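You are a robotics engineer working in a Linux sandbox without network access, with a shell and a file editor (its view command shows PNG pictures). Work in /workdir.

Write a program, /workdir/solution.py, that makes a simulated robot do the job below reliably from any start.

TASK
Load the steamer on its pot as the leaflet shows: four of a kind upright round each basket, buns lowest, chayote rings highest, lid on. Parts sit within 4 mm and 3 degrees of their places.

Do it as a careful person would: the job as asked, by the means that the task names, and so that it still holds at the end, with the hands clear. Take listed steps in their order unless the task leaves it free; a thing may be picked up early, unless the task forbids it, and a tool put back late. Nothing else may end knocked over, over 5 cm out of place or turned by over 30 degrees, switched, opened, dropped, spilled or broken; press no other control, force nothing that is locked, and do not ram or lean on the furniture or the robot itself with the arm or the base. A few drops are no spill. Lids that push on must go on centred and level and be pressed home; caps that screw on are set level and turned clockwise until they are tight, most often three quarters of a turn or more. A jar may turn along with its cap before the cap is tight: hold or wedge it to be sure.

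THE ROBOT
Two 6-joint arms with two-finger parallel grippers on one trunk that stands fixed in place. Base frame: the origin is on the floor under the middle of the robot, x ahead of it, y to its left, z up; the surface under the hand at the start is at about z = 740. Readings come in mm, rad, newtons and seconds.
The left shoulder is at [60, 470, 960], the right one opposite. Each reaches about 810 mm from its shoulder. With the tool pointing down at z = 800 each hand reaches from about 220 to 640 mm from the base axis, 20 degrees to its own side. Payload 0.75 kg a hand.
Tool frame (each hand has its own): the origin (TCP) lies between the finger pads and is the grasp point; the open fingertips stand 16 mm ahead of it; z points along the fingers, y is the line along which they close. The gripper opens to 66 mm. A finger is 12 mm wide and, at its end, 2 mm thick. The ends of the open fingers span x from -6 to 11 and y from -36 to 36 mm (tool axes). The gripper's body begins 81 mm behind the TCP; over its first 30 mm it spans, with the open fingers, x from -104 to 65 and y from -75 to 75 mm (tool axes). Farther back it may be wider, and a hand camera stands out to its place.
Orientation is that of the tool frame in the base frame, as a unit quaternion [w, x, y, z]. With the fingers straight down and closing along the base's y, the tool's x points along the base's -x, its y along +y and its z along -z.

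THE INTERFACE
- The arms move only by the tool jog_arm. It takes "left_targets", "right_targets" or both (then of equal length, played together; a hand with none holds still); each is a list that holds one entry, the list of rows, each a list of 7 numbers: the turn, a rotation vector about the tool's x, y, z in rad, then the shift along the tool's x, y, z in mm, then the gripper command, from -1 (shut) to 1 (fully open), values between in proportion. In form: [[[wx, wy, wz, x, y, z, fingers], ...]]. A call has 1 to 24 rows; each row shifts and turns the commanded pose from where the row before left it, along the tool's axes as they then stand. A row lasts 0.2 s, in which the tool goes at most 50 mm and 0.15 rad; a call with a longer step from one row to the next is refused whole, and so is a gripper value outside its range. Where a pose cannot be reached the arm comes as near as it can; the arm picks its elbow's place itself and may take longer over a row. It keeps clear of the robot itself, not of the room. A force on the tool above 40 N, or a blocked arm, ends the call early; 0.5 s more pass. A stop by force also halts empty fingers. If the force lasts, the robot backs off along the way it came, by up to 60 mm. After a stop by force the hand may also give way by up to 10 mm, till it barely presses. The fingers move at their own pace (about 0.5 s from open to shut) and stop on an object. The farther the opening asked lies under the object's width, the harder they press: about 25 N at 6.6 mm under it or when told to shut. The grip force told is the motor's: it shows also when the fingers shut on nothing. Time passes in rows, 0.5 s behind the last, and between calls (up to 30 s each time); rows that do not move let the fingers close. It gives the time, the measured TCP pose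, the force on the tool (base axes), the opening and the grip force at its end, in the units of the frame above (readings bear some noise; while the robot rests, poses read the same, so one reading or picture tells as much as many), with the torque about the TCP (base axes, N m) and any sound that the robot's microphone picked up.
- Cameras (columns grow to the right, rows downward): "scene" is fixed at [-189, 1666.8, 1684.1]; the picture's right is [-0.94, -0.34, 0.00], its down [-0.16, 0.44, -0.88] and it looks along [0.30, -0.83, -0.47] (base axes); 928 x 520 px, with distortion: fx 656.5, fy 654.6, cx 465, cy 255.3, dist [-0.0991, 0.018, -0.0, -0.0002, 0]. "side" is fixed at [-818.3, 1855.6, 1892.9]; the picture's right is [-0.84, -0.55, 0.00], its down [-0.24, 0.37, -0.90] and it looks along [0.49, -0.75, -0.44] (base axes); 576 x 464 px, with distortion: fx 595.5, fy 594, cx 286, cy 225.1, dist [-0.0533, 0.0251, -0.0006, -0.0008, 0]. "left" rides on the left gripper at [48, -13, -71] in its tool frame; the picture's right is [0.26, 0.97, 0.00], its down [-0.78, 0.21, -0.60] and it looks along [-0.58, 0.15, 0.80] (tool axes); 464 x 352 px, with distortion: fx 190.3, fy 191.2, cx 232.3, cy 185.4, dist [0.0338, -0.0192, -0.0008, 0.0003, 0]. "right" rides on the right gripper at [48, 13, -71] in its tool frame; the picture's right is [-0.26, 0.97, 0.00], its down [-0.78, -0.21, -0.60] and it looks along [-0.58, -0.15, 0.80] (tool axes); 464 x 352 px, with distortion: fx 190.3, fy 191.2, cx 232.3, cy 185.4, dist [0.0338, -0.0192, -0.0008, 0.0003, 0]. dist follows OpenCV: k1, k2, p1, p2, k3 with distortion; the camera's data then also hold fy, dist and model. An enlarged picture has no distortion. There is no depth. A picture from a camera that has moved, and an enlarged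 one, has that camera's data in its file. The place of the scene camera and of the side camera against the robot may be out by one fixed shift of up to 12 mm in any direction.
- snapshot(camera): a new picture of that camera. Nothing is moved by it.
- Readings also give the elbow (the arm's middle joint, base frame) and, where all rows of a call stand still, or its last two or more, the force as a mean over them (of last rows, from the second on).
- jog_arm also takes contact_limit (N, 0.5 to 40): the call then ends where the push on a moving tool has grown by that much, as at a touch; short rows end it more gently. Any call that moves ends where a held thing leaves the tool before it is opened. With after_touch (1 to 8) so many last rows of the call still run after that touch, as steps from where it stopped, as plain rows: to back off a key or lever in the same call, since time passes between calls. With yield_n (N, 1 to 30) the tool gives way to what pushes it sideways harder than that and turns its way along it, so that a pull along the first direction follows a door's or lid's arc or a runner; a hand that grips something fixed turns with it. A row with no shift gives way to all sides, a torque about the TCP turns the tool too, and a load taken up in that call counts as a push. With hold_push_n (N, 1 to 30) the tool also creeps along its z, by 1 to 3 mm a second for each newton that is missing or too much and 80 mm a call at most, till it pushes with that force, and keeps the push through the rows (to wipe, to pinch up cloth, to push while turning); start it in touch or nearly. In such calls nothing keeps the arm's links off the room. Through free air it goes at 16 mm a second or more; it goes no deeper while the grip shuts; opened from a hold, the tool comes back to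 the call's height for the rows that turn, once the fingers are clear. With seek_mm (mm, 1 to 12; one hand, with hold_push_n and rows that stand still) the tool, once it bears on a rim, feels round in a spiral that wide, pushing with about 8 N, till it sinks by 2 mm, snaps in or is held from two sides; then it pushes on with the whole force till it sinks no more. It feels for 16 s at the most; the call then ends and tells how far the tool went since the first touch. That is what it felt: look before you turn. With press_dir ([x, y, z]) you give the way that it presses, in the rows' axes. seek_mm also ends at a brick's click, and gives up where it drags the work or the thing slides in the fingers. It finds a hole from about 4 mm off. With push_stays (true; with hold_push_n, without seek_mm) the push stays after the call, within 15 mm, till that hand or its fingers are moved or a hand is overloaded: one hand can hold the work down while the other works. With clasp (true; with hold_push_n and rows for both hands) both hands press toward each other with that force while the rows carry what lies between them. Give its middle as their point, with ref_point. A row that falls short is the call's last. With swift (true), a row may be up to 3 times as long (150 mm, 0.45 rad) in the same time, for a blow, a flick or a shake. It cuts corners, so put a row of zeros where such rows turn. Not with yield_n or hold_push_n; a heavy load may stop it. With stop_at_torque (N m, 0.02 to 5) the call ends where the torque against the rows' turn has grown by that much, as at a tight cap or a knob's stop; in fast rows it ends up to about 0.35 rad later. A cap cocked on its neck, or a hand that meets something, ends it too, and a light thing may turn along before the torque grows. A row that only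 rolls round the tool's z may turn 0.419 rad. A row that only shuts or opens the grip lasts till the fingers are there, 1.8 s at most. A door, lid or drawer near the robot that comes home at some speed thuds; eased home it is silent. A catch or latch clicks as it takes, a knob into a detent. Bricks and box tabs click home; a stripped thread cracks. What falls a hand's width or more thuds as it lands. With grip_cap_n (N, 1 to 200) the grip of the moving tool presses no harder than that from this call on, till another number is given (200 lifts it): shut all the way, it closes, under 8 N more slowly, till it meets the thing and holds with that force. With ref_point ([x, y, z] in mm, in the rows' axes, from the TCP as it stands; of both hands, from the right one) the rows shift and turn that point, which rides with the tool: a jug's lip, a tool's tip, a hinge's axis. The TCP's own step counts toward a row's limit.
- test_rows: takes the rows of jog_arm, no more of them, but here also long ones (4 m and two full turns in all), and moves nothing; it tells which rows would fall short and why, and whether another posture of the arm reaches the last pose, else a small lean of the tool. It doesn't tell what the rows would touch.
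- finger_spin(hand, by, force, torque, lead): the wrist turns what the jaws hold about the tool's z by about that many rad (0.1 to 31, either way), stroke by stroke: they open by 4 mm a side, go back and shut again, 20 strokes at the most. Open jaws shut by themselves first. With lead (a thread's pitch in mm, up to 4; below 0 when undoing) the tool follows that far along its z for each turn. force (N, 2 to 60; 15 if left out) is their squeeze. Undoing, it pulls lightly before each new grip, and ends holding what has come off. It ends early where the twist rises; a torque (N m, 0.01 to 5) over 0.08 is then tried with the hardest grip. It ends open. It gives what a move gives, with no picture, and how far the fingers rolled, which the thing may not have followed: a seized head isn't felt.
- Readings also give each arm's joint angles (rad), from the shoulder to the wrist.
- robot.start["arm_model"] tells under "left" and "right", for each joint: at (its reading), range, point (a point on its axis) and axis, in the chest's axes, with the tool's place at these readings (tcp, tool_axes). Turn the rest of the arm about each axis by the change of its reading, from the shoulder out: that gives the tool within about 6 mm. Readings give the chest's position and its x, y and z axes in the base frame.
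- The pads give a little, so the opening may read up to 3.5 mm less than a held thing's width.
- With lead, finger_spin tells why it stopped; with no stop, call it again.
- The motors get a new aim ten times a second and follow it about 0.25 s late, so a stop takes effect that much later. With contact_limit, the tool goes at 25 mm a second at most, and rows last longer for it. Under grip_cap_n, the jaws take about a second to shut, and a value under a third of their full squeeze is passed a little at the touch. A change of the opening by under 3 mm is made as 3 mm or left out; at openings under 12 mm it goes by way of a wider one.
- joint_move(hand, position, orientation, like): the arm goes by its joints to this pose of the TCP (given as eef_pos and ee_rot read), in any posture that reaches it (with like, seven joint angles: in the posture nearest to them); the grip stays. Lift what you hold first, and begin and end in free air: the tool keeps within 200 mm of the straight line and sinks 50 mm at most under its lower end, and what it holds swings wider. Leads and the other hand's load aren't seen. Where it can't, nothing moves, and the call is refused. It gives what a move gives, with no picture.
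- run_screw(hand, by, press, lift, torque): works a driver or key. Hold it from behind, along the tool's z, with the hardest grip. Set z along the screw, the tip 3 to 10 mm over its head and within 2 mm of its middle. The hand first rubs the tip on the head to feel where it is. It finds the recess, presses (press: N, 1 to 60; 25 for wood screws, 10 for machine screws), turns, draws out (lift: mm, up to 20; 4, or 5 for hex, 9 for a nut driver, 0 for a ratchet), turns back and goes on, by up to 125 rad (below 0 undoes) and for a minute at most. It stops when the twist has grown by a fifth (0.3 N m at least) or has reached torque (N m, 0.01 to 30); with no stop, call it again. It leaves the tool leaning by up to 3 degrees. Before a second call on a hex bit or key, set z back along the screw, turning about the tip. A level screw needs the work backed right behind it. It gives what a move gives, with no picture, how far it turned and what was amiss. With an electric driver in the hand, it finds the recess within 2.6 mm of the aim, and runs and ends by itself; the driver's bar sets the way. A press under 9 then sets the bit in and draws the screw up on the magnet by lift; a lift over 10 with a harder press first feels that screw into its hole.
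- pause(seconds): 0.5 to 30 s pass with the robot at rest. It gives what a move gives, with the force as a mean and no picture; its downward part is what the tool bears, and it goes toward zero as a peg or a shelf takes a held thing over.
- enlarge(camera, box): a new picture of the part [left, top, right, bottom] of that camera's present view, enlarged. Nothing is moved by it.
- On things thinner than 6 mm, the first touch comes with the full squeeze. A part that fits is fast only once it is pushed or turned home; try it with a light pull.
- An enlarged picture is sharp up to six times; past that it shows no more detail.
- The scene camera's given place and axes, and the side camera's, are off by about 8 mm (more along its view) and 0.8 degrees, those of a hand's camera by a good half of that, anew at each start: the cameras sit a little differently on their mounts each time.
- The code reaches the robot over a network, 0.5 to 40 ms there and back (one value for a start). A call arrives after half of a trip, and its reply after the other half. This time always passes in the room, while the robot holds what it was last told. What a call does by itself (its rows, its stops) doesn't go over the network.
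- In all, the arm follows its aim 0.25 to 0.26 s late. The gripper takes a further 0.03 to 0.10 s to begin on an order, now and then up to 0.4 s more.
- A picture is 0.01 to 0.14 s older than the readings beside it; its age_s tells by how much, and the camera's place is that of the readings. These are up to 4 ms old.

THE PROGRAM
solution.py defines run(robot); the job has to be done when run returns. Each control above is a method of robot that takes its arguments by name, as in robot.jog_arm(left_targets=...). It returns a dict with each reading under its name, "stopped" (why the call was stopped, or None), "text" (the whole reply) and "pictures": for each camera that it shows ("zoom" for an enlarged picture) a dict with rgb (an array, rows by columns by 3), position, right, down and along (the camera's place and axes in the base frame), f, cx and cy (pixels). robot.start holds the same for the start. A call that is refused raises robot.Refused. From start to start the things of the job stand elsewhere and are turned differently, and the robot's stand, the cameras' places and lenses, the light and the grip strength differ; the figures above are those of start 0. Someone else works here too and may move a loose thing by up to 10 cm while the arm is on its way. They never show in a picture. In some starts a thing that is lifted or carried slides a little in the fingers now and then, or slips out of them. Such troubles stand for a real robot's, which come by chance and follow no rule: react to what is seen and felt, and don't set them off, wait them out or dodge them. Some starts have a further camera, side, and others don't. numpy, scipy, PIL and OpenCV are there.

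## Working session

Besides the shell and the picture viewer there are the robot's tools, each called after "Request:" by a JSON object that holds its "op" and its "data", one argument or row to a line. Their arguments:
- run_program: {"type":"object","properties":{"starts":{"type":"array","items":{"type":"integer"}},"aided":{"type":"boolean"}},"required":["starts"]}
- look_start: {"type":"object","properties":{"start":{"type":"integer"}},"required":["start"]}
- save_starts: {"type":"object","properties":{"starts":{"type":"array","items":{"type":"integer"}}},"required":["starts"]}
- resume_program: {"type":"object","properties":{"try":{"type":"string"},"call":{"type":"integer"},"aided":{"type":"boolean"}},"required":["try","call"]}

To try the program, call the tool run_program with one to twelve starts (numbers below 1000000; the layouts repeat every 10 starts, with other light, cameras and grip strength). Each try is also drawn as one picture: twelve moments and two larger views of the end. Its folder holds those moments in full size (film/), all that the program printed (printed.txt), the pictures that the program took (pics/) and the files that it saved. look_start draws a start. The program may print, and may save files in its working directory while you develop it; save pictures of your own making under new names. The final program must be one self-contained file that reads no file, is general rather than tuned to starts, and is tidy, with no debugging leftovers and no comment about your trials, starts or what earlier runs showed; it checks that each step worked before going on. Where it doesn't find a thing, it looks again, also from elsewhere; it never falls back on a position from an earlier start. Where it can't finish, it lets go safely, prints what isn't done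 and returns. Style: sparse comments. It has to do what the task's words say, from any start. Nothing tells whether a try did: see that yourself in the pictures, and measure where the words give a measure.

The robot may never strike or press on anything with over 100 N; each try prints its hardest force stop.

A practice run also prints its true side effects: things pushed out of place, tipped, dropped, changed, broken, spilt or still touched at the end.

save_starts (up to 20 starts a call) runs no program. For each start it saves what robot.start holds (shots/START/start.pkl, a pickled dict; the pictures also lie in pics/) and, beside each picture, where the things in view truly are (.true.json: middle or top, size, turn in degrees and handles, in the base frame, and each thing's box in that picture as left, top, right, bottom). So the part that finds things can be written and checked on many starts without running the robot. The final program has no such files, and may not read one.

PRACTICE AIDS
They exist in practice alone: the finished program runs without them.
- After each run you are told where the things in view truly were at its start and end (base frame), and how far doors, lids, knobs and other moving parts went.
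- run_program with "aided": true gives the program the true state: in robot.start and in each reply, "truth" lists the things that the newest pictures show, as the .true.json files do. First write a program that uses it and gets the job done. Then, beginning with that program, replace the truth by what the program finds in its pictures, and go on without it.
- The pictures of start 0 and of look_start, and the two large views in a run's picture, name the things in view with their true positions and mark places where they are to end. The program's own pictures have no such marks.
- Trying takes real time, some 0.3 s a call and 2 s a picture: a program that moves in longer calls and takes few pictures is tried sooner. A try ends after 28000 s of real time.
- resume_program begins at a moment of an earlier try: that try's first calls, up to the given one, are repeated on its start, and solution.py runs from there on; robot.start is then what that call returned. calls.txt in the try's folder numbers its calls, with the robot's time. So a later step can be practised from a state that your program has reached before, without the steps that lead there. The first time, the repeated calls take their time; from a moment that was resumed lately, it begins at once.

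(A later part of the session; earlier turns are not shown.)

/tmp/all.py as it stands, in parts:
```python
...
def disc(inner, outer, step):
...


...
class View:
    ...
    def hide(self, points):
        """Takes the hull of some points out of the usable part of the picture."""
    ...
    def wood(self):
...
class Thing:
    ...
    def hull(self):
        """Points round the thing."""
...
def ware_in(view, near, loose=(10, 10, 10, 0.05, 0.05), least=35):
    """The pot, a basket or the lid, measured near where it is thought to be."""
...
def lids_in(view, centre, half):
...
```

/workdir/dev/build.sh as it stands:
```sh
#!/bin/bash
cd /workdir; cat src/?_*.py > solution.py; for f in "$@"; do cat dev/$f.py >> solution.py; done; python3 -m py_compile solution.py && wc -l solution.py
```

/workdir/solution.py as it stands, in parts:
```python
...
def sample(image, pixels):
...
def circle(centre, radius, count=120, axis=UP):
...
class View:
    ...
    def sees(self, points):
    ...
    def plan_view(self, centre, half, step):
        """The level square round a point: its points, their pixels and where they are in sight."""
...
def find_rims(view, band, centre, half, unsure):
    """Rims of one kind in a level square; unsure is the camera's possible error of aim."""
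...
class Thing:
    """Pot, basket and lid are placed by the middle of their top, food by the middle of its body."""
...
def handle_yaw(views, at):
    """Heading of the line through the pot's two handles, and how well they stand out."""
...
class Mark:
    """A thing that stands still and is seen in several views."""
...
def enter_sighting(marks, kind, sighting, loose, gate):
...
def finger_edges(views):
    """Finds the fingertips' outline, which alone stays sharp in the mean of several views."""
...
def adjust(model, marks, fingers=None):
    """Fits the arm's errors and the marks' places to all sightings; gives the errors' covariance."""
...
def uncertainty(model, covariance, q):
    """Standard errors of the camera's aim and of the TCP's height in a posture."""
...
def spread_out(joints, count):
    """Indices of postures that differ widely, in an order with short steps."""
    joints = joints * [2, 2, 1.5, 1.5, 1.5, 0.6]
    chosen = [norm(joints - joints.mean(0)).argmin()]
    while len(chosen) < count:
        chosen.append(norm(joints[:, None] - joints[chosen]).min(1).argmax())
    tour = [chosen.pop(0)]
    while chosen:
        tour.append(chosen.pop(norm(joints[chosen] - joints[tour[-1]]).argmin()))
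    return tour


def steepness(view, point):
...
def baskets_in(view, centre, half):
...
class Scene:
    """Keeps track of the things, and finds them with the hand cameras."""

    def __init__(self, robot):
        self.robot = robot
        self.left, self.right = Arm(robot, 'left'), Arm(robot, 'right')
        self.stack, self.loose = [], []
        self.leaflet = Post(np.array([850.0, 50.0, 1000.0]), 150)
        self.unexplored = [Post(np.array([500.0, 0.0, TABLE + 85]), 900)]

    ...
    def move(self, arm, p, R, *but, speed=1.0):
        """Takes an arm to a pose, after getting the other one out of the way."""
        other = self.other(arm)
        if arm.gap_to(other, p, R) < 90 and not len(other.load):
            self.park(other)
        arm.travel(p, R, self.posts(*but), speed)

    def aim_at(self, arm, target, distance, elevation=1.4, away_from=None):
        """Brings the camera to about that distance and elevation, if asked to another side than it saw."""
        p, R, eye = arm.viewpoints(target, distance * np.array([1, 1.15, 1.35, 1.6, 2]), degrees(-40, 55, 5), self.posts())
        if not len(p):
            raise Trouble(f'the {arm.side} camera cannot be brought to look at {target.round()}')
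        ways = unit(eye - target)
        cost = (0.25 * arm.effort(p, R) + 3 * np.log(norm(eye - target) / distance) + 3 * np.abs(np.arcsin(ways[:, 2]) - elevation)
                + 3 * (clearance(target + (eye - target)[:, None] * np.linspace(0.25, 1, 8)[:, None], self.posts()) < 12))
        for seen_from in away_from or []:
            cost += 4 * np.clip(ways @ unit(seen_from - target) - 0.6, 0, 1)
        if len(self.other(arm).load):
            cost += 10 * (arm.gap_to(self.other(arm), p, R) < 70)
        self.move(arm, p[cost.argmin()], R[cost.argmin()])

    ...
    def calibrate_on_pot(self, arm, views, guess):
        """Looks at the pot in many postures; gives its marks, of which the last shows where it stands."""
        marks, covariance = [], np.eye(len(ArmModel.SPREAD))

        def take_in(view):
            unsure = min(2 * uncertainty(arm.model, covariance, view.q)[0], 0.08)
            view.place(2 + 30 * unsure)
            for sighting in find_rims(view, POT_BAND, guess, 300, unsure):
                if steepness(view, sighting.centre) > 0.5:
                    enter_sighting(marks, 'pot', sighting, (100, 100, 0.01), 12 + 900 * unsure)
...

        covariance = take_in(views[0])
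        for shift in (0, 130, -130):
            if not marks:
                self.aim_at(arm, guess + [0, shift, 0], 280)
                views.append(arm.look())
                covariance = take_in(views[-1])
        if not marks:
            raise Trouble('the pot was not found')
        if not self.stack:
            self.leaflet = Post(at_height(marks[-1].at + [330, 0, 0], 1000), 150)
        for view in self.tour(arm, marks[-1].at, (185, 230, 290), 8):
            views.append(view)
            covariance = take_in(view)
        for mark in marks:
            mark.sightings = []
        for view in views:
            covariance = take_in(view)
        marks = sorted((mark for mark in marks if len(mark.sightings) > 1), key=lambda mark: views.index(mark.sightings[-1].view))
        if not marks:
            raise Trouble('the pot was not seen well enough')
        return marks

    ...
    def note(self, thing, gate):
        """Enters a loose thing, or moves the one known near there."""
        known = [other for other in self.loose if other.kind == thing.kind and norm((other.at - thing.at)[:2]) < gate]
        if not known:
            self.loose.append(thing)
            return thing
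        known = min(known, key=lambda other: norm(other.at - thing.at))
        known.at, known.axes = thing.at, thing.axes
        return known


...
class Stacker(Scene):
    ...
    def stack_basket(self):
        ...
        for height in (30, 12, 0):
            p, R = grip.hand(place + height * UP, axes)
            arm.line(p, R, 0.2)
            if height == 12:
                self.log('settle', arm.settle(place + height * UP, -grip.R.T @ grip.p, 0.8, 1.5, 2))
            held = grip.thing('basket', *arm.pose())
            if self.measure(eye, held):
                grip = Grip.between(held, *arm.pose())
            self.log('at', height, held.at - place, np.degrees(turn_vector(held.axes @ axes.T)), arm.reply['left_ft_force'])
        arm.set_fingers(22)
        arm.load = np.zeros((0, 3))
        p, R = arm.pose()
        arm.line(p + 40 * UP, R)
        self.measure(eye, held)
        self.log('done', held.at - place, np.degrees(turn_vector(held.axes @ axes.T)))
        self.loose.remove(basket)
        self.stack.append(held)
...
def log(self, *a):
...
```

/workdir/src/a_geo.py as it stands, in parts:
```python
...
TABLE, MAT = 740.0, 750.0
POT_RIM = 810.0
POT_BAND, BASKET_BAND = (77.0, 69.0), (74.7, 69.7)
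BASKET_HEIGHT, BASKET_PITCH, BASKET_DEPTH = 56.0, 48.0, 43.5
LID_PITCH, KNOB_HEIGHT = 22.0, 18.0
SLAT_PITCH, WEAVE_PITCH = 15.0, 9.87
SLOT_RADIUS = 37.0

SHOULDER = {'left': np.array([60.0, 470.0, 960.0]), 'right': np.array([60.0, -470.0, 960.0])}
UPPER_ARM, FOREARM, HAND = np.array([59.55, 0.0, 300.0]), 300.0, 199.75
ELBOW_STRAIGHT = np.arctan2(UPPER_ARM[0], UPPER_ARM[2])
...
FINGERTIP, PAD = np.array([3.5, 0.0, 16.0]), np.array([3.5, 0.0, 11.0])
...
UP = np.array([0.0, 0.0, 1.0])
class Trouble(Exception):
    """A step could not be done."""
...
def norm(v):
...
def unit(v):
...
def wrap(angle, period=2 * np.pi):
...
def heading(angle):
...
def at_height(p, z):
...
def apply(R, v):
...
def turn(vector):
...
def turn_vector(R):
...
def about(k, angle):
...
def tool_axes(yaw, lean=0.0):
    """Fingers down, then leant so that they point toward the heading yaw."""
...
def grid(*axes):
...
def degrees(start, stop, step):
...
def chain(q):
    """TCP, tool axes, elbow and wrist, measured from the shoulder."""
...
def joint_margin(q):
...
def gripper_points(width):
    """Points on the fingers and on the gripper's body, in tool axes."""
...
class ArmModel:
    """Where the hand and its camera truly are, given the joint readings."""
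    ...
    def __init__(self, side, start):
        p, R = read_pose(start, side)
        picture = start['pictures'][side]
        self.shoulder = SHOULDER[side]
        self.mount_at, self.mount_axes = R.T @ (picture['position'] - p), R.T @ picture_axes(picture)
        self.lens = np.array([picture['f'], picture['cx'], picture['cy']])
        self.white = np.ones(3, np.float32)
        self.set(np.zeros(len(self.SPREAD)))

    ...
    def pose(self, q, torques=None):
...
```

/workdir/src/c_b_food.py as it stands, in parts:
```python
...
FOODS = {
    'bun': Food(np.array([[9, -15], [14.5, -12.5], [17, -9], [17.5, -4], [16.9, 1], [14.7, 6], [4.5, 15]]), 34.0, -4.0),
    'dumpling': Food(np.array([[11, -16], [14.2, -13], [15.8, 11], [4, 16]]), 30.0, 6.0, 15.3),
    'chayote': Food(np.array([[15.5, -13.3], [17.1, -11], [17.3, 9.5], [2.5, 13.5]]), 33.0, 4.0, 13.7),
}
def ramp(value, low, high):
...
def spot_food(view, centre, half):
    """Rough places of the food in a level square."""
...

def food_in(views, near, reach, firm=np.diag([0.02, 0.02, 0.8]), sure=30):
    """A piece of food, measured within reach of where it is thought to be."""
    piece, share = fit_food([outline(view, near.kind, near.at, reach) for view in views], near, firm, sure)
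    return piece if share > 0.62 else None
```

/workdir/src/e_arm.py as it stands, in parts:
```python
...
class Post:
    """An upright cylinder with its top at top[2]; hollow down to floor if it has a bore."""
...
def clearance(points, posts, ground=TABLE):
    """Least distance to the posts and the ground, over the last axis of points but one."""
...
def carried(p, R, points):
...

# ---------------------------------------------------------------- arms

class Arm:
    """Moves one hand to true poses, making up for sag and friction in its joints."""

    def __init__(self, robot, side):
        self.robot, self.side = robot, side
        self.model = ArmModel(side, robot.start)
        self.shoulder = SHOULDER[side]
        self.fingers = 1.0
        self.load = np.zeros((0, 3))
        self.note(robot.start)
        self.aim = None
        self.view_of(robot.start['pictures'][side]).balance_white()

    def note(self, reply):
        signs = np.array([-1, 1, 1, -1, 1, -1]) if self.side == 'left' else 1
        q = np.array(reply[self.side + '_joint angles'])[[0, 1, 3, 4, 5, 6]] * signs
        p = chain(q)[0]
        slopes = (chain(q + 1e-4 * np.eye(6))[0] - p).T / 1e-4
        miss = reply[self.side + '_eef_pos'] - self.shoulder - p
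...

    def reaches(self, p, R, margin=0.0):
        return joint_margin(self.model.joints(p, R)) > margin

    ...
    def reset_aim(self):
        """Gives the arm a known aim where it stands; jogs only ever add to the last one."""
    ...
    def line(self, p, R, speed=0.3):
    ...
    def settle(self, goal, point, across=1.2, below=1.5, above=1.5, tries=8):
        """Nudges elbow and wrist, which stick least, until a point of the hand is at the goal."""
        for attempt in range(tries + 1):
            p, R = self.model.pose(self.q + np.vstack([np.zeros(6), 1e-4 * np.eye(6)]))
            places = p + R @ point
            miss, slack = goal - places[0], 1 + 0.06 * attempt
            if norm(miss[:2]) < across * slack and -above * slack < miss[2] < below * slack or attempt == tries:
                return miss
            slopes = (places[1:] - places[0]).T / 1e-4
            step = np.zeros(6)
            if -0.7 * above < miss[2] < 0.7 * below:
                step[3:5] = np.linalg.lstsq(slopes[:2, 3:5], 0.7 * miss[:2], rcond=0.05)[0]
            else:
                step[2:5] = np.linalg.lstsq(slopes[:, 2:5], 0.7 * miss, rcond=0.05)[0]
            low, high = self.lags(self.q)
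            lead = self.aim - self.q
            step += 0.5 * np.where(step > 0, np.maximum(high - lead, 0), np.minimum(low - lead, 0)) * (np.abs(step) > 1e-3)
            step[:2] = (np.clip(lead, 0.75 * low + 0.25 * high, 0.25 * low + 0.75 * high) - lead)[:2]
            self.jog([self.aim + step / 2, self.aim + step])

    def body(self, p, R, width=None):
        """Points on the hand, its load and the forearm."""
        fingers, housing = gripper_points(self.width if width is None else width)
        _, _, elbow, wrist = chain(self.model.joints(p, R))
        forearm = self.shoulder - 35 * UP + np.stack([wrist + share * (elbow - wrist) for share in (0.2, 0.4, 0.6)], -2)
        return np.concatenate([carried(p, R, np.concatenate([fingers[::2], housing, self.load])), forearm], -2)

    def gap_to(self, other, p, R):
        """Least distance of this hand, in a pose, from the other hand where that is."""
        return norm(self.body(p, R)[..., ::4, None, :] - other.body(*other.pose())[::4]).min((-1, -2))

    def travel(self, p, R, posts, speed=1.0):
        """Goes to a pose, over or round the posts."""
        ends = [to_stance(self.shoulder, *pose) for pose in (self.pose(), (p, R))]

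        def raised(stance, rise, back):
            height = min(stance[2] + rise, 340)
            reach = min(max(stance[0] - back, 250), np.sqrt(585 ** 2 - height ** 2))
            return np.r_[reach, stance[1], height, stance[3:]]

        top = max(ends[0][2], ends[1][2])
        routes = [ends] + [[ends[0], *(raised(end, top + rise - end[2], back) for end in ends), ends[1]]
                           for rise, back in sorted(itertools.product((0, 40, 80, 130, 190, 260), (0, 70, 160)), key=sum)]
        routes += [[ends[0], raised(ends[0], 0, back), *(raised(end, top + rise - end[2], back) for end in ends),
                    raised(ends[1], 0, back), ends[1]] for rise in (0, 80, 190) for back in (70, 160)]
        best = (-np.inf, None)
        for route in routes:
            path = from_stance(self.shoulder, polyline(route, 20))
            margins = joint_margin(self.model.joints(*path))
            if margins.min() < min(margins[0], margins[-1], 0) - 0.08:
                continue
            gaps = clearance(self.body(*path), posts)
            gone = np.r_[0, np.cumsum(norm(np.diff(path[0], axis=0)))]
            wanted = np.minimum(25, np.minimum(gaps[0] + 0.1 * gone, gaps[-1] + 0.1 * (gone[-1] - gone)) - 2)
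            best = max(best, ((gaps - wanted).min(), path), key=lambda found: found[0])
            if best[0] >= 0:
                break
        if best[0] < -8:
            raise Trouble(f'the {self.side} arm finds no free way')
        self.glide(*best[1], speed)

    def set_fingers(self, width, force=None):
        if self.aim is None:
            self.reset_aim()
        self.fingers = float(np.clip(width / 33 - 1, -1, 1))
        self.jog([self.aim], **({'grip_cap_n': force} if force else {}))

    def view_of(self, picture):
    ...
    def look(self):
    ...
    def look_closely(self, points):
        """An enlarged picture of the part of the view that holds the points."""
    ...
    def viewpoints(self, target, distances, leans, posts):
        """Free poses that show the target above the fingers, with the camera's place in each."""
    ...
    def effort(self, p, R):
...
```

```bash
cd /workdir; cp -r src /tmp/src_before; python3 - <<'E'
s=open('src/e_arm.py').read()
s=s.replace('''# ---------------------------------------------------------------- arms
''','''# ---------------------------------------------------------------- arms

@dataclass
class Grip:
    """The hand's pose in the axes of the thing it holds; several poses along a first axis."""
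    p: np.ndarray
    R: np.ndarray

    def __getitem__(self, which):
        return Grip(self.p[which], self.R[which])

    @property
    def point(self):
        """The thing's place in tool axes."""
        return -self.p @ self.R

    def hand(self, at, axes):
        return at + apply(axes, self.p), axes @ self.R

''')
s=s.replace('''        self.load = np.zeros((0, 3))
        self.note''','''        self.held = self.grip = self.origin = None
        self.load = np.zeros((0, 3))
        self.note''')
s=s.replace('''    def reaches(self''','''    def hold(self, thing):
        """Notes where a thing sits in the hand."""
        p, R = self.pose()
        self.held, self.grip = thing, Grip((p - thing.at) @ thing.axes, thing.axes.T @ R)
        self.load = (thing.hull() - p) @ R

    def let_go(self):
        self.held, self.load = None, np.zeros((0, 3))

    def holding(self):
        """The held thing, brought up to date with the hand's pose."""
        p, R = self.pose()
        self.held.at, self.held.axes = p + R @ self.grip.point, R @ self.grip.R.T
        return self.held

    def reaches(self''')
s=s.replace('''        for attempt in range(tries + 1):
            p, R''','''        last, stuck = np.full(3, np.inf), 0
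        for attempt in range(tries + 1):
            p, R''').replace('''            if norm(miss[:2]) < across * slack and -above * slack < miss[2] < below * slack or attempt == tries:
                return miss
''','''            last, stuck = miss, (stuck + 1) * (miss[2] < -above and abs(miss[2] - last[2]) < 0.25)
            if norm(miss[:2]) < across * slack and -above * slack < miss[2] < below * slack or attempt == tries or stuck > 2:
                return miss
''')
s=s.replace('''    def body(self''','''    def rise(self, height, speed=0.45):
        """Goes straight up, or as far as the arm reaches."""
        p, R = self.pose()
        heights = np.linspace(0, height, 11)
        heights = heights[np.cumprod(self.model.joints(p + heights[:, None] * UP, R)[:, 2] > ELBOW_STRAIGHT + 0.17) > 0]
        if len(heights) > 1:
            self.line(p + heights[-1] * UP, R, speed)

    def lower(self, p, R, point, across=1.2, below=1.5, above=1.5):
        """Comes down to a pose, easing a point of the hand the last bit; gives that point's miss."""
        self.line(p + 6 * UP, R)
        return self.settle(p + R @ point, point, across, below, above)

    def body(self''')
a=s.index("    def gap_to(");b=s.index("    def travel(")
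s=s[:a]+'''    def gap_to(self, points, p, R):
        """Least distance of this hand, in a pose, from some points."""
        return norm(self.body(p, R)[..., ::5, None, :] - points[::5]).min((-1, -2))

'''+s[b:]
s=s.replace('''    def set_fingers(self, width, force=None):
        if self.aim is None:
            self.reset_aim()
        self.fingers = float(np.clip(width / 33 - 1, -1, 1))
''','''    def preset_fingers(self, width):
        """Sets the opening that the fingers take up during the next move."""
        self.fingers = float(np.clip(width / 33 - 1, -1, 1))

    def set_fingers(self, width, force=None):
        if self.aim is None:
            self.reset_aim()
        self.preset_fingers(width)
''')
open('src/e_arm.py','w').write(s)
E
cat > src/f_scene.py <<'E'


# ---------------------------------------------------------------- the table and what is on it

def posts_of(thing):
    if thing.kind == 'pot':
        return [Post(thing.at, 78)] + [Post(thing.at + side * 82 * thing.axes[:, 0] - 12 * UP, 31) for side in (-1, 1)]
    if thing.kind == 'basket':
        return [Post(thing.at + 75 * thing.tilt * UP, 76)]
    if thing.kind == 'lid':
        return [Post(thing.at + 75 * thing.tilt * UP, 76), Post(thing.at + 22 * UP, 13)]
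    return [Post(thing.at + 17 * UP, 23)]


def apart(a, b):
    return norm((a - b)[..., :2])


def spread_out(joints, count):
    """Indices of postures that differ widely, in an order with short steps."""
    joints = joints * [2, 2, 1.5, 1.5, 1.5, 0.6]
    chosen = [norm(joints - joints.mean(0)).argmin()]
    while len(chosen) < count:
        chosen.append(norm(joints[:, None] - joints[chosen]).min(1).argmax())
    tour = [chosen.pop(0)]
    while chosen:
        tour.append(chosen.pop(norm(joints[chosen] - joints[tour[-1]]).argmin()))
    return tour


def surroundings(thing):
    return thing.at + 42 * np.vstack([np.eye(3), -np.eye(3)]) if thing.kind in FOODS else circle(thing.at, 97)


class Scene:
    """Keeps track of the things, and finds them with the hand cameras."""

    def __init__(self, robot):
        self.robot = robot
        self.arms = self.left, self.right = Arm(robot, 'left'), Arm(robot, 'right')
        self.stack, self.loose, self.served = [], [], []
        self.leaflet = Post(np.array([850.0, 50.0, 1000.0]), 150)
        self.unexplored = [Post(np.array([500.0, 0.0, TABLE + 85]), 900)]
        self.bare = np.zeros((0, 3))

    def posts(self, *but):
        things = [thing for thing in self.stack + self.loose if thing not in but]
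        return [self.leaflet] + self.unexplored + [post for thing in things for post in posts_of(thing)]

    def other(self, arm):
        return self.left if arm is self.right else self.right

    def nearer_arm(self, point):
        return min(self.arms, key=lambda arm: apart(arm.shoulder, point))

    def park(self, arm):
        p = arm.shoulder + [300, -20 * np.sign(arm.shoulder[1]), 70]
        if norm(arm.pose()[0] - p) > 30:
            arm.travel(p, tool_axes(0.0), self.posts())

    def move(self, arm, p, R, speed=1.0):
        """Takes an arm to a pose, after getting the other one out of the way."""
        other = self.other(arm)
        if not other.held and arm.gap_to(other.body(*other.pose()), p, R) < 110:
            self.park(other)
        arm.travel(p, R, self.posts(), speed)

    def aim_at(self, arm, target, distance, elevation=1.4, away_from=(), clear_of=None):
        """Brings the camera to about that distance and elevation, on another side than the places away_from."""
        p, R, eye = arm.viewpoints(target, distance * np.array([1, 1.15, 1.35, 1.6, 2]), degrees(-40, 60, 5), self.posts())
        if not len(p):
            raise Trouble(f'the {arm.side} camera cannot be brought to look at {target.round()}')
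        ways = unit(eye - target)
        sight = target + (eye - target)[:, None] * np.linspace(0.25, 1, 8)[:, None]
        cost = (0.25 * arm.effort(p, R) + 3 * np.log(norm(eye - target) / distance) + 3 * np.abs(np.arcsin(ways[:, 2]) - elevation)
                + 3 * (clearance(sight, self.posts()) < 12))
        for place in away_from:
            cost += 4 * np.clip(ways @ unit(place - target) - 0.6, 0, 1)
        if clear_of is not None:
            cost += 10 * ramp(-arm.gap_to(clear_of, p, R), -75, -45)
            cost += 2 * ramp(-norm(sight[:, 1:, None] - clear_of[::5]).min((1, 2)), -70, -20)
        arm.preset_fingers(66)
        self.move(arm, p[cost.argmin()], R[cost.argmin()])

    def tour(self, arm, target, distances, count):
        p, R, _ = arm.viewpoints(target, distances, degrees(-30, 30, 10), self.posts())
        for i in spread_out(arm.model.joints(p, R), count) if len(p) else []:
            self.move(arm, p[i], R[i])
            yield arm.look()

    def note(self, thing):
        """Enters a loose thing, or moves the one known near there."""
        known = [other for other in self.loose
                 if other.kind == thing.kind and apart(other.at, thing.at) < (28 if thing.kind in FOODS else 110)]
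        if known:
            known[0].at, known[0].axes = thing.at, thing.axes
        else:
            self.loose.append(thing)
        return known[0] if known else thing

    def in_the_open(self, view, point):
        """Whether the view shows the table round a point, steeply and past the stack."""
        sight = point + (view.at - point) * np.linspace(0.05, 1, 20)[:, None]
        return (view.steepness(point) > 0.62 and norm(view.at - point) < 480
                and clearance(sight, [self.leaflet, Post(self.stack[-1].at, 78)], 0) > 12)

    def notice_food(self, view, centre, half, but=None):
        centre = at_height(centre, MAT + 12)
        due = [piece for piece in self.loose if piece.kind in FOODS and piece is not but and apart(piece.at, centre) < half
               and self.in_the_open(view, piece.at) and view.sees(circle(piece.at, 30, 8)).all()]
        seen = [but] if but else []
        for guess in itertools.chain(spot_food(view, centre, half), due):
            if self.in_the_open(view, guess.at) and all(apart(guess.at, other.at) > 28 for other in seen):
                piece = food_in([view], guess, 14, least=0.45 if guess in due else 0.58)
                if piece and all(apart(piece.at, other.at) > (28 if other.kind in FOODS else 85) for other in seen + self.ware()):
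                    seen.append(self.note(Thing(piece.kind, piece.at, np.eye(3))))
        self.loose = [thing for thing in self.loose if thing in seen or thing not in due]

    def notice_ware(self, view, centre, half):
        found = [basket for basket, _ in baskets_in(view, at_height(centre, MAT + BASKET_HEIGHT), half)]
        for thing in found + lids_in(view, at_height(centre, MAT + LID_PITCH + 8), half):
            if apart(thing.at, self.stack[-1].at) > 130:
                self.note(thing)

    def ware(self):
        return [thing for thing in self.stack + self.loose if thing.kind not in FOODS]

    def lookouts(self, kind):
        """Places to look at, in the order in which things of this kind are likely there."""
        x, y = self.leaflet.top[0] - 330, self.leaflet.top[1]
        near = [(-110, 190), (110, 200), (110, 430), (-110, 430)]
        side = -1 if kind in FOODS else 1
        places = [(dx, side * dy) for dx, dy in near] + [(-170, 0), (170, 0), (0, side * 600)] + [(dx, -side * dy) for dx, dy in near]
        return [np.array([x + dx, y + dy, MAT]) for dx, dy in places]

    def search(self, kind):
        """The loose thing of this kind nearest to the robot's middle; looks over the table if none is known."""
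        for elevation, place in itertools.product((1.35, 1.0), self.lookouts(kind)):
            known = [thing for thing in self.loose if thing.kind == kind]
            if known:
                return min(known, key=lambda thing: apart(thing.at, self.stack[0].at - [200, 0, 0]))
            arm = self.nearer_arm(place)
            self.aim_at(arm, place, 300, elevation)
            view = arm.look()
            self.notice_ware(view, place, 280)
            self.notice_food(view, place, 280)
        raise Trouble(f'no {kind} was found')

    def follow_stack(self, seen):
        """Moves the stack along with its top, which was seen here."""
        origin, spin = self.stack[-1].at, wrap(seen.yaw - self.stack[-1].yaw, np.pi)
        R = about(2, spin * (abs(spin) > 0.06 or apart(seen.at, origin) > 8))
        for thing in self.stack + self.served:
            thing.at, thing.axes = seen.at + R @ (thing.at - origin), R @ thing.axes

    def track_stack(self, view, least=22):
        """Corrects the stack's place by a view of its rim; tells whether it is still about there."""
        top = self.stack[-1]
        seen = ware_in(view, Thing(top.kind, top.at, about(2, top.yaw)), (6, 6, 2, 0.003, 0.003), least)
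        if not seen or norm(seen.at - top.at) > 7:
            return False
        self.follow_stack(Thing(top.kind, seen.at, top.axes))
        return True

    def find_stack(self):
        """Measures the stack anew, wherever it has been moved to."""
        top = self.stack[-1]
        arm, eyes, views, seen = self.nearer_arm(top.at + [0, 40, 0]), [], [], None
        unexplored, self.unexplored = self.unexplored, self.unexplored + [Post(top.at, 185)]
        try:
            for shift in (0, 0, 90, -90):
                self.aim_at(arm, top.at + [0, shift, 0], 240, 1.4, eyes)
                view = arm.look()
                eyes.append(view.at)
                rims = find_rims(view, POT_BAND if top.kind == 'pot' else BASKET_BAND, top.at, 190, 0)
                if rims:
                    seen = Thing(top.kind, min((rim.centre for rim in rims), key=lambda at: apart(at, top.at)), top.axes)
                    self.follow_stack(seen)
                    break
        finally:
            self.unexplored = unexplored
        if not seen:
            raise Trouble('the steamer was not found')
        for _ in range(3 if top.kind == 'pot' else 1):
            self.aim_at(arm, top.at, 210, 1.4, [view.at for view in views])
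            views.append(arm.look_closely(circle(top.at, 125)))
            seen = ware_in(views[-1], seen) or seen
        if top.kind == 'pot':
            seen.axes = about(2, handle_yaw(views, seen.at)[0])
        self.follow_stack(seen)


# ---------------------------------------------------------------- first look round

class Survey(Scene):
    """Calibrates both arms on the pot and the baskets, and maps the table."""

    def calibrate_on_pot(self, arm, views, guess):
        """Looks at the pot in many postures; gives its marks, of which the last shows where it stands."""
        marks, covariance = [], np.eye(len(ArmModel.SPREAD))

        def take_in(view):
            unsure = min(2 * uncertainty(arm.model, covariance, view.q)[0], 0.08)
            view.place(2 + 30 * unsure)
            for sighting in find_rims(view, POT_BAND, guess, 300, unsure):
                if view.steepness(sighting.centre) > 0.5:
                    enter_sighting(marks, 'pot', sighting, (100, 100, 0.01), 12 + 900 * unsure)
            return adjust(arm.model, marks) if any(mark.sightings for mark in marks) else covariance

        covariance = take_in(views[0])
        for shift in (0, 130, -130):
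            if not marks:
                self.aim_at(arm, guess + [0, shift, 0], 280)
                views.append(arm.look())
                covariance = take_in(views[-1])
        if not marks:
            raise Trouble('the pot was not found')
        if not self.stack:
            self.leaflet = Post(at_height(marks[-1].at + [330, 0, 0], 1000), 150)
        for view in self.tour(arm, marks[-1].at, (185, 230, 290), 8):
            views.append(view)
            covariance = take_in(view)
        for mark in marks:
            mark.sightings = []
        for view in views:
            covariance = take_in(view)
        marks = sorted((mark for mark in marks if len(mark.sightings) > 1), key=lambda mark: views.index(mark.sightings[-1].view))
        if not marks:
            raise Trouble('the pot was not seen well enough')
        return marks

    def calibrate_on_baskets(self, arm, views, marks, further):
        """Takes in the baskets that the views so far and the further ones show, and then the fingertips."""
        middle = at_height(self.leaflet.top + [-330, 330, 0], MAT + BASKET_HEIGHT)
        adjust(arm.model, marks)
        for view in itertools.chain(views[:], further):
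            if view not in views:
                views.append(view)
            view.place()
            for basket, sighting in baskets_in(view, middle, 330):
                if basket.tilt < 0.045:
                    enter_sighting(marks, 'basket', sighting, (100, 100, 4), 20)
            adjust(arm.model, marks)
        views[0].place()
        adjust(arm.model, marks, finger_edges(views))
        for view in views:
            view.place()

    def views_of(self, arm, places, distance, elevation):
        for place in places:
            self.aim_at(arm, place, distance, elevation)
            yield arm.look()

    def map_bare_table(self, views):
        """Notes the points round the pot where the table's own wood shows."""
        centre, votes, counts = at_height(self.stack[0].at, TABLE), 0, 0
        for view in views:
            for thing in self.ware():
                view.hide(thing.hull())
            points, pixels, seen = view.plan_view(centre, 300, 4.0)
            votes, counts = votes + seen * sample(view.wood().astype(np.float32), pixels), counts + seen
        bare = (votes > 0.5 * counts) | (apart(points, centre) < 82)
        bare = cv2.morphologyEx(np.uint8(bare), cv2.MORPH_CLOSE, np.uint8(disc(0, 16, 4) > 0))
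        room = 4 * cv2.distanceTransform(np.pad(bare, 1), cv2.DIST_L2, 5)[1:-1, 1:-1]
        self.bare = points[room > 0], room[room > 0]

    def survey(self):
        self.park(self.right)
        lefts = [self.left.view_of(self.robot.start['pictures']['left'])]
        marks = self.calibrate_on_pot(self.left, lefts, np.array([480.0, 60.0, POT_RIM]))
        pot = marks[-1]
        middle = at_height(pot.at + [0, 330, 0], MAT + BASKET_HEIGHT)
        self.calibrate_on_baskets(self.left, lefts, marks, self.tour(self.left, middle, (250, 300, 350), 6))
        steep = [sighting.view for sighting in pot.sightings if sighting.view.steepness(pot.at) > 0.7]
        self.stack = [Thing('pot', pot.at, about(2, handle_yaw(steep, pot.at)[0]))]
        for view in lefts[-6:]:
            self.notice_ware(view, middle, 330)
        self.park(self.left)

        rights = [self.right.view_of(self.robot.start['pictures']['right'])]
        shared = [Mark('basket', mark.at, (0.5, 0.5, 0.5)) for mark in marks if mark.kind == 'basket' and len(mark.sightings) > 2]
        marks = self.calibrate_on_pot(self.right, rights, pot.at)
        unmoved = [mark for mark in marks if norm(mark.at - pot.at) < 30]
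        for mark in unmoved:
            mark.at, mark.loose = pot.at, (0.3, 0.3, 0.01)
        nearest = sorted((mark.at for mark in shared), key=lambda at: apart(at, self.right.shoulder))[:1]
        further = itertools.chain(self.views_of(self.right, nearest, 260, 0.9),
                                  self.views_of(self.right, self.lookouts('bun')[:4], 300, 1.35))
        self.calibrate_on_baskets(self.right, rights, marks + shared, further)
        for view in rights[-4:]:
            self.notice_food(view, pot.at - [0, 320, 0], 340)
        self.map_bare_table(lefts + rights)
        self.unexplored = [Post(np.array([500.0, 0.0, MAT]), 900)]
        if marks[-1] not in unmoved:
            self.find_stack()
E
cat > src/g_ware.py <<'E'


# ---------------------------------------------------------------- taking and leaving

def ease(arm, p, R, width, posts, own, rise, ground=TABLE):
    """Rates poses by the room round the hand and by how well the arm reaches them; own is what it grips."""
    q = arm.model.joints(p, R)
    good = (joint_margin(q) > 0.03) & (joint_margin(arm.model.joints(p + rise * UP, R)) > -0.04) & (p[..., 0] > 195)
    rating = np.full(good.shape, -99.0)
    if good.any():
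        p, R, q = p[good], R[good], q[good]
        posts = [post for post in posts if apart(p, post.top).min() < post.radius + 220 and post.top[2] > MAT]
        fingers, housing = gripper_points(width)
        room = np.minimum(clearance(carried(p, R, fingers), posts, ground - 2),
                          clearance(carried(p, R, housing), posts + own, MAT) - 5)
        rating[good] = (np.minimum(room, 5) + 0.05 * np.minimum(room, 20) - 8 * (0.65 + ELBOW_STRAIGHT - q[:, 2]).clip(0)
                        - 1.2 * np.arccos(-R[:, 2, 2].clip(-1, 1)))
    return rating


def joint_rating(taking, setting):
    return np.minimum(taking, setting) + 0.2 * (taking + setting)


def wall_grips(radius):
    around, flip, lean = grid(degrees(0, 350, 10), (-1, 1), degrees(-30, 40, 10))
    R = tool_axes(around + flip * np.pi / 2, lean)
    return Grip(radius * heading(around) - 27 * UP - R @ FINGERTIP, R)


def knob_grips():
    yaw, lean = grid(degrees(0, 350, 10), degrees(-20, 50, 5))
    R = tool_axes(yaw, lean)
    return Grip((KNOB_HEIGHT - 4) * UP - R @ (PAD - [0, 0, 3]), R)


class Handler(Survey):

    def lose(self, thing, why):
        for things in (self.loose, self.served):
            if thing in things:
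                things.remove(thing)
        raise Trouble(f'a {thing.kind} {why}')

    def take(self, arm, thing, p, R, opening, rise):
        """Hovers over a thing, corrects the grip at p, R by a last look, and shuts the fingers on it."""
        food = FOODS.get(thing.kind)
        arm.preset_fingers(opening)
        self.move(arm, p + rise * UP, R)
        if food:
            seen = food_in([arm.look_closely(surroundings(thing))], thing, 12, np.diag([0.02, 0.02, 2.0]), 150, 0.5)
        else:
            seen = ware_in(arm.look(), thing, (6, 6, 1, 0.004, 0.004), 10)
        self.log('hover', arm.side, thing, seen)
        if not seen or norm(seen.at - thing.at) > 9 or seen.axes[:, 2] @ thing.axes[:, 2] < 0.85:
            raise Trouble(f'a {thing.kind} is not where it was')
        p, thing.at = p + seen.at - thing.at, seen.at
        miss = arm.lower(p, R, PAD, 1.3, *((1.5, 1.5) if food or thing.kind == 'lid' else (3, 3)))
        self.log('down', miss)
        if norm(miss) > 6:
            raise Trouble(f'the hand did not get down to a {thing.kind}')
        arm.set_fingers(0, 3.5 if food else 200)
        p, R = arm.pose()
        if food:
            thing.at = thing.at - R[:, 1] * (R[:, 1] @ (thing.at - p))
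        self.log('shut', thing.kind, arm.width)
        if not grips_well(arm, thing):
            arm.set_fingers(opening)
            raise Trouble(f'the fingers missed a {thing.kind}')
        arm.hold(thing)
        arm.origin = p, R, opening, rise, self.served if thing in self.served else self.loose
        for things in (self.loose, self.served):
            if thing in things:
                things.remove(thing)

    def leave(self, arm, opening, rise, things):
        """Opens the fingers, lifts the hand, and enters what it held among the things."""
        thing = arm.holding()
        arm.set_fingers(opening)
        arm.let_go()
        things.append(thing)
        arm.rise(rise, 0.3)
        return thing

    def put_back(self, arm):
        p, R, opening, rise, things = arm.origin
        arm.rise(rise)
        self.move(arm, p + rise * UP, R, 0.7)
        arm.lower(p + UP, R, PAD, 2, 2, 2)
        self.leave(arm, opening, rise, things)


def grips_well(arm, thing):
    low, high = {'pot': (2, 12), 'basket': (1.8, 10), 'lid': (12, 24)}.get(thing.kind, (21, 39))
    return low < arm.width < high


# ---------------------------------------------------------------- baskets and lid

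class Stacker(Handler):
    """The left hand stacks, while the right camera watches."""

    def examine_ware(self, arm, thing):
        eyes = []
        for _ in range(2):
            self.aim_at(arm, thing.at, 200, 1.4, eyes)
            view = arm.look_closely(surroundings(thing))
            eyes.append(view.at)
            seen = ware_in(view, thing)
            if seen:
                thing.at, thing.axes = seen.at, seen.axes
                return
            self.loose.remove(thing)
            self.notice_ware(arm.look(), thing.at, 200)
            if any(other.kind == thing.kind and apart(other.at, thing.at) < 125 for other in self.loose):
                raise Trouble(f'a {thing.kind} has been moved')
            self.loose.append(thing)
        self.lose(thing, 'is not where it was')

    def place_for(self, kind):
        """Where a basket or the lid is to sit, using its play to stay over the pot."""
        pot, below = self.stack[0], self.stack[-1]
        inward = at_height(pot.at - below.at, 0)
        return below.at + (LID_PITCH if kind == 'lid' else BASKET_PITCH) * UP + inward * min(1, 0.7 / (norm(inward) + 1e-9))

    def plan_stacking(self, arm, thing, opening):
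        """The grip, and the thing's axes as it comes down with one edge dipped."""
        grips, place = knob_grips() if thing.kind == 'lid' else wall_grips(72.2), self.place_for(thing.kind)
        options = about(2, self.stack[0].yaw + degrees(0, 270, 90 if thing.kind == 'lid' else 180))
        posts = self.posts(thing)
        taking = ease(arm, *grips.hand(thing.at, thing.axes), opening, posts, [Post(thing.at, 76)], 45)
        setting = np.array([ease(arm, *grips.hand(place, axes), opening, posts, [Post(place, 76)], 35) for axes in options])
        rating = joint_rating(taking, setting)
        which, index = np.unravel_index(rating.argmax(), rating.shape)
        self.log('plan', thing.kind, taking[index], setting[which, index], grips[index])
        if rating.max() < -4:
            raise Trouble(f'no grip was found that takes the {thing.kind} to the steamer')
        grip = grips[index]
        dipped = unit(at_height(-grip.p - grip.R @ (FINGERTIP + [8, 0, 0]), 0))
        return grip, options[which] @ turn(DIP * np.cross(UP, dipped))

    def watch(self, arm, eye, thing, with_stack=False):
        """Measures the thing in or under the hand, which may have sagged or slid."""
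        view = eye.look_closely(np.concatenate([surroundings(thing), surroundings(self.stack[-1])]))
        p, R = arm.pose()
        for part in gripper_points(arm.width + 6):
            view.hide(carried(p, R, part))
        pad = p + R @ PAD
        hinge = unit(np.cross(UP, thing.at - pad)) if thing.kind == 'basket' else R[:, 1]
        swings = [np.zeros(3)] + [angle * axis for axis in (hinge, R[:, 1]) for angle in (0.12, -0.12, 0.24)]
        guesses = [Thing(thing.kind, pad + turn(swing) @ (thing.at - pad) - drop * UP, turn(swing) @ thing.axes)
                   for drop in (0, 12) for swing in swings]
        seen = next(filter(None, (ware_in(view, guess) for guess in guesses)), None)
        self.log('watch', thing, seen, self.stack[-1])
        if not seen:
            raise Trouble(f'the {thing.kind} was not seen over the steamer')
        thing.at, thing.axes = seen.at, seen.axes
        if arm.held:
            arm.hold(thing)
        view.hide(thing.hull())
        if with_stack and not self.track_stack(view, 15):
            raise Trouble('the steamer is not where it was')
        return thing

    def seat(self, arm, eye, axes):
        """Lowers the held thing until its foot is inside the rim below."""
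        kind = arm.held.kind
        place = self.place_for(kind)
        p, R = arm.grip.hand(place + 45 * UP + 35 * unit(at_height(arm.shoulder - place, 0)), axes)
        arm.travel(p, R, self.posts(), 0.7)
        self.watch(arm, eye, arm.holding(), True)
        place = self.place_for(kind)
        for _ in range(6):
            arm.line(*arm.grip.hand(place + 20 * UP, axes), 0.25)
            held = self.watch(arm, eye, arm.holding())
            if norm(turn_vector(held.axes @ axes.T)) > 0.03:
                continue
            for _ in range(3):
                arm.settle(place + 14 * UP, arm.grip.point, 0.7, 1.2, 1.5)
                held = self.watch(arm, eye, arm.holding())
                if apart(held.at, place) < 1.1:
                    break
            self.log('over', held.at - place, np.degrees(turn_vector(held.axes @ about(2, -self.stack[0].yaw))), np.degrees(turn_vector(held.axes @ axes.T)))
            for height, across in ((9, 1.0), (4, 2.0)):
                miss = arm.settle(place + height * UP, arm.grip.point, across, 2.5, 1.0, 4)
                self.log('step', miss, arm.reply['left_ft_force'])
            held = self.watch(arm, eye, arm.holding())
            off = turn_vector(held.axes @ axes.T)
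            self.log('in', held.at - place, np.degrees(off), np.degrees(held.tilt))
            if apart(held.at, place) < 2.6 and held.at[2] - place[2] < 5.8 and held.tilt < 0.075 and abs(off[2]) < 0.025:
                return
        raise Trouble(f'the {kind} did not go into the rim below')

    def stack_up(self, kind):
        arm, eye = self.left, self.right
        askew = [thing for thing in self.loose if thing.kind == kind and apart(thing.at, self.stack[-1].at) < 60]
        thing, opening = askew[0] if askew else self.search(kind), 38 if kind == 'lid' else 22
        self.examine_ware(arm, thing)
        grip, axes = self.plan_stacking(arm, thing, opening)
        if askew:
            self.park(arm)
        clear_of = arm.body(*grip.hand(self.place_for(kind) + 25 * UP, axes), 10)
        self.aim_at(eye, self.stack[-1].at + 30 * UP, 250, 0.75, clear_of=clear_of)
        if not askew and not self.track_stack(eye.look_closely(surroundings(self.stack[-1]))):
            self.find_stack()
            raise Trouble('the steamer has been moved')
        self.take(arm, thing, *grip.hand(thing.at, thing.axes), opening, 45)
        arm.rise(35 if askew else 85)
        self.seat(arm, eye, axes)
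        self.leave(arm, opening, 45, self.loose)
        self.watch(arm, eye, thing)
        off, spin = thing.at - self.place_for(kind), wrap(thing.yaw - self.stack[0].yaw, np.pi / 2)
        self.log('done', kind, off, np.degrees(thing.tilt), np.degrees(spin))
        if abs(off[2]) > 2.5 or thing.tilt > 0.03 or abs(spin) > 0.035 or apart(thing.at, self.stack[0].at) > 3.2:
            raise Trouble(f'the {kind} does not sit right')
        self.loose.remove(thing)
        self.stack.append(Thing(kind, thing.at, about(2, thing.yaw)))
        self.served = []
E
python3 - <<'E'
s=open('/workdir/src/a_geo.py').read()
s=s.replace("SLOT_RADIUS = 37.0\n","SLOT_RADIUS = 37.0\nDIP = np.radians(2.5)\n")
open('/workdir/src/a_geo.py','w').write(s)
s=open('/workdir/src/c_b_food.py').read()
s=s.replace("sure=30):","sure=30, least=0.62):").replace("share > 0.62","share > least")
open('/workdir/src/c_b_food.py','w').write(s)
E
cat > dev/exp4.py <<'E'

QUIET = ('watch', 'plan', 'hover', 'cal', 'down', 'shut', 'step', 'world')
def go(robot):
    s = Stacker(robot)
    s.survey()
    s.log('cal', s.left.model.errors, s.right.model.errors); s.log('world', s.stack, s.loose, s.bare)
    print(''.join(sorted(t.kind[:2] for t in s.loose)), s.stack[0].at, round(np.degrees(s.stack[0].yaw), 1), robot.t)
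    for kind in ('basket', 'basket', 'basket', 'lid'):
        for k in range(3):
            try: s.stack_up(kind); break
            except Trouble as e:
                print('T', e)
                if s.left.held: s.put_back(s.left)
    print(robot.t)
E
dev/build.sh spy exp4; python3 -m pyflakes solution.py 2>&1 | head
```

```text
1749 solution.py
python3.13: No module named pyflakes
```

```bash
cd /workdir; sed -i 's/        self.loose = \[thing for thing in self.loose if thing in seen/        self.loose[:] = [thing for thing in self.loose if thing in seen/' src/f_scene.py; sed -i 's/        self.served = \[\]$/        self.served.clear()/' src/g_ware.py; dev/build.sh spy exp4
```

```text
1749 solution.py
```

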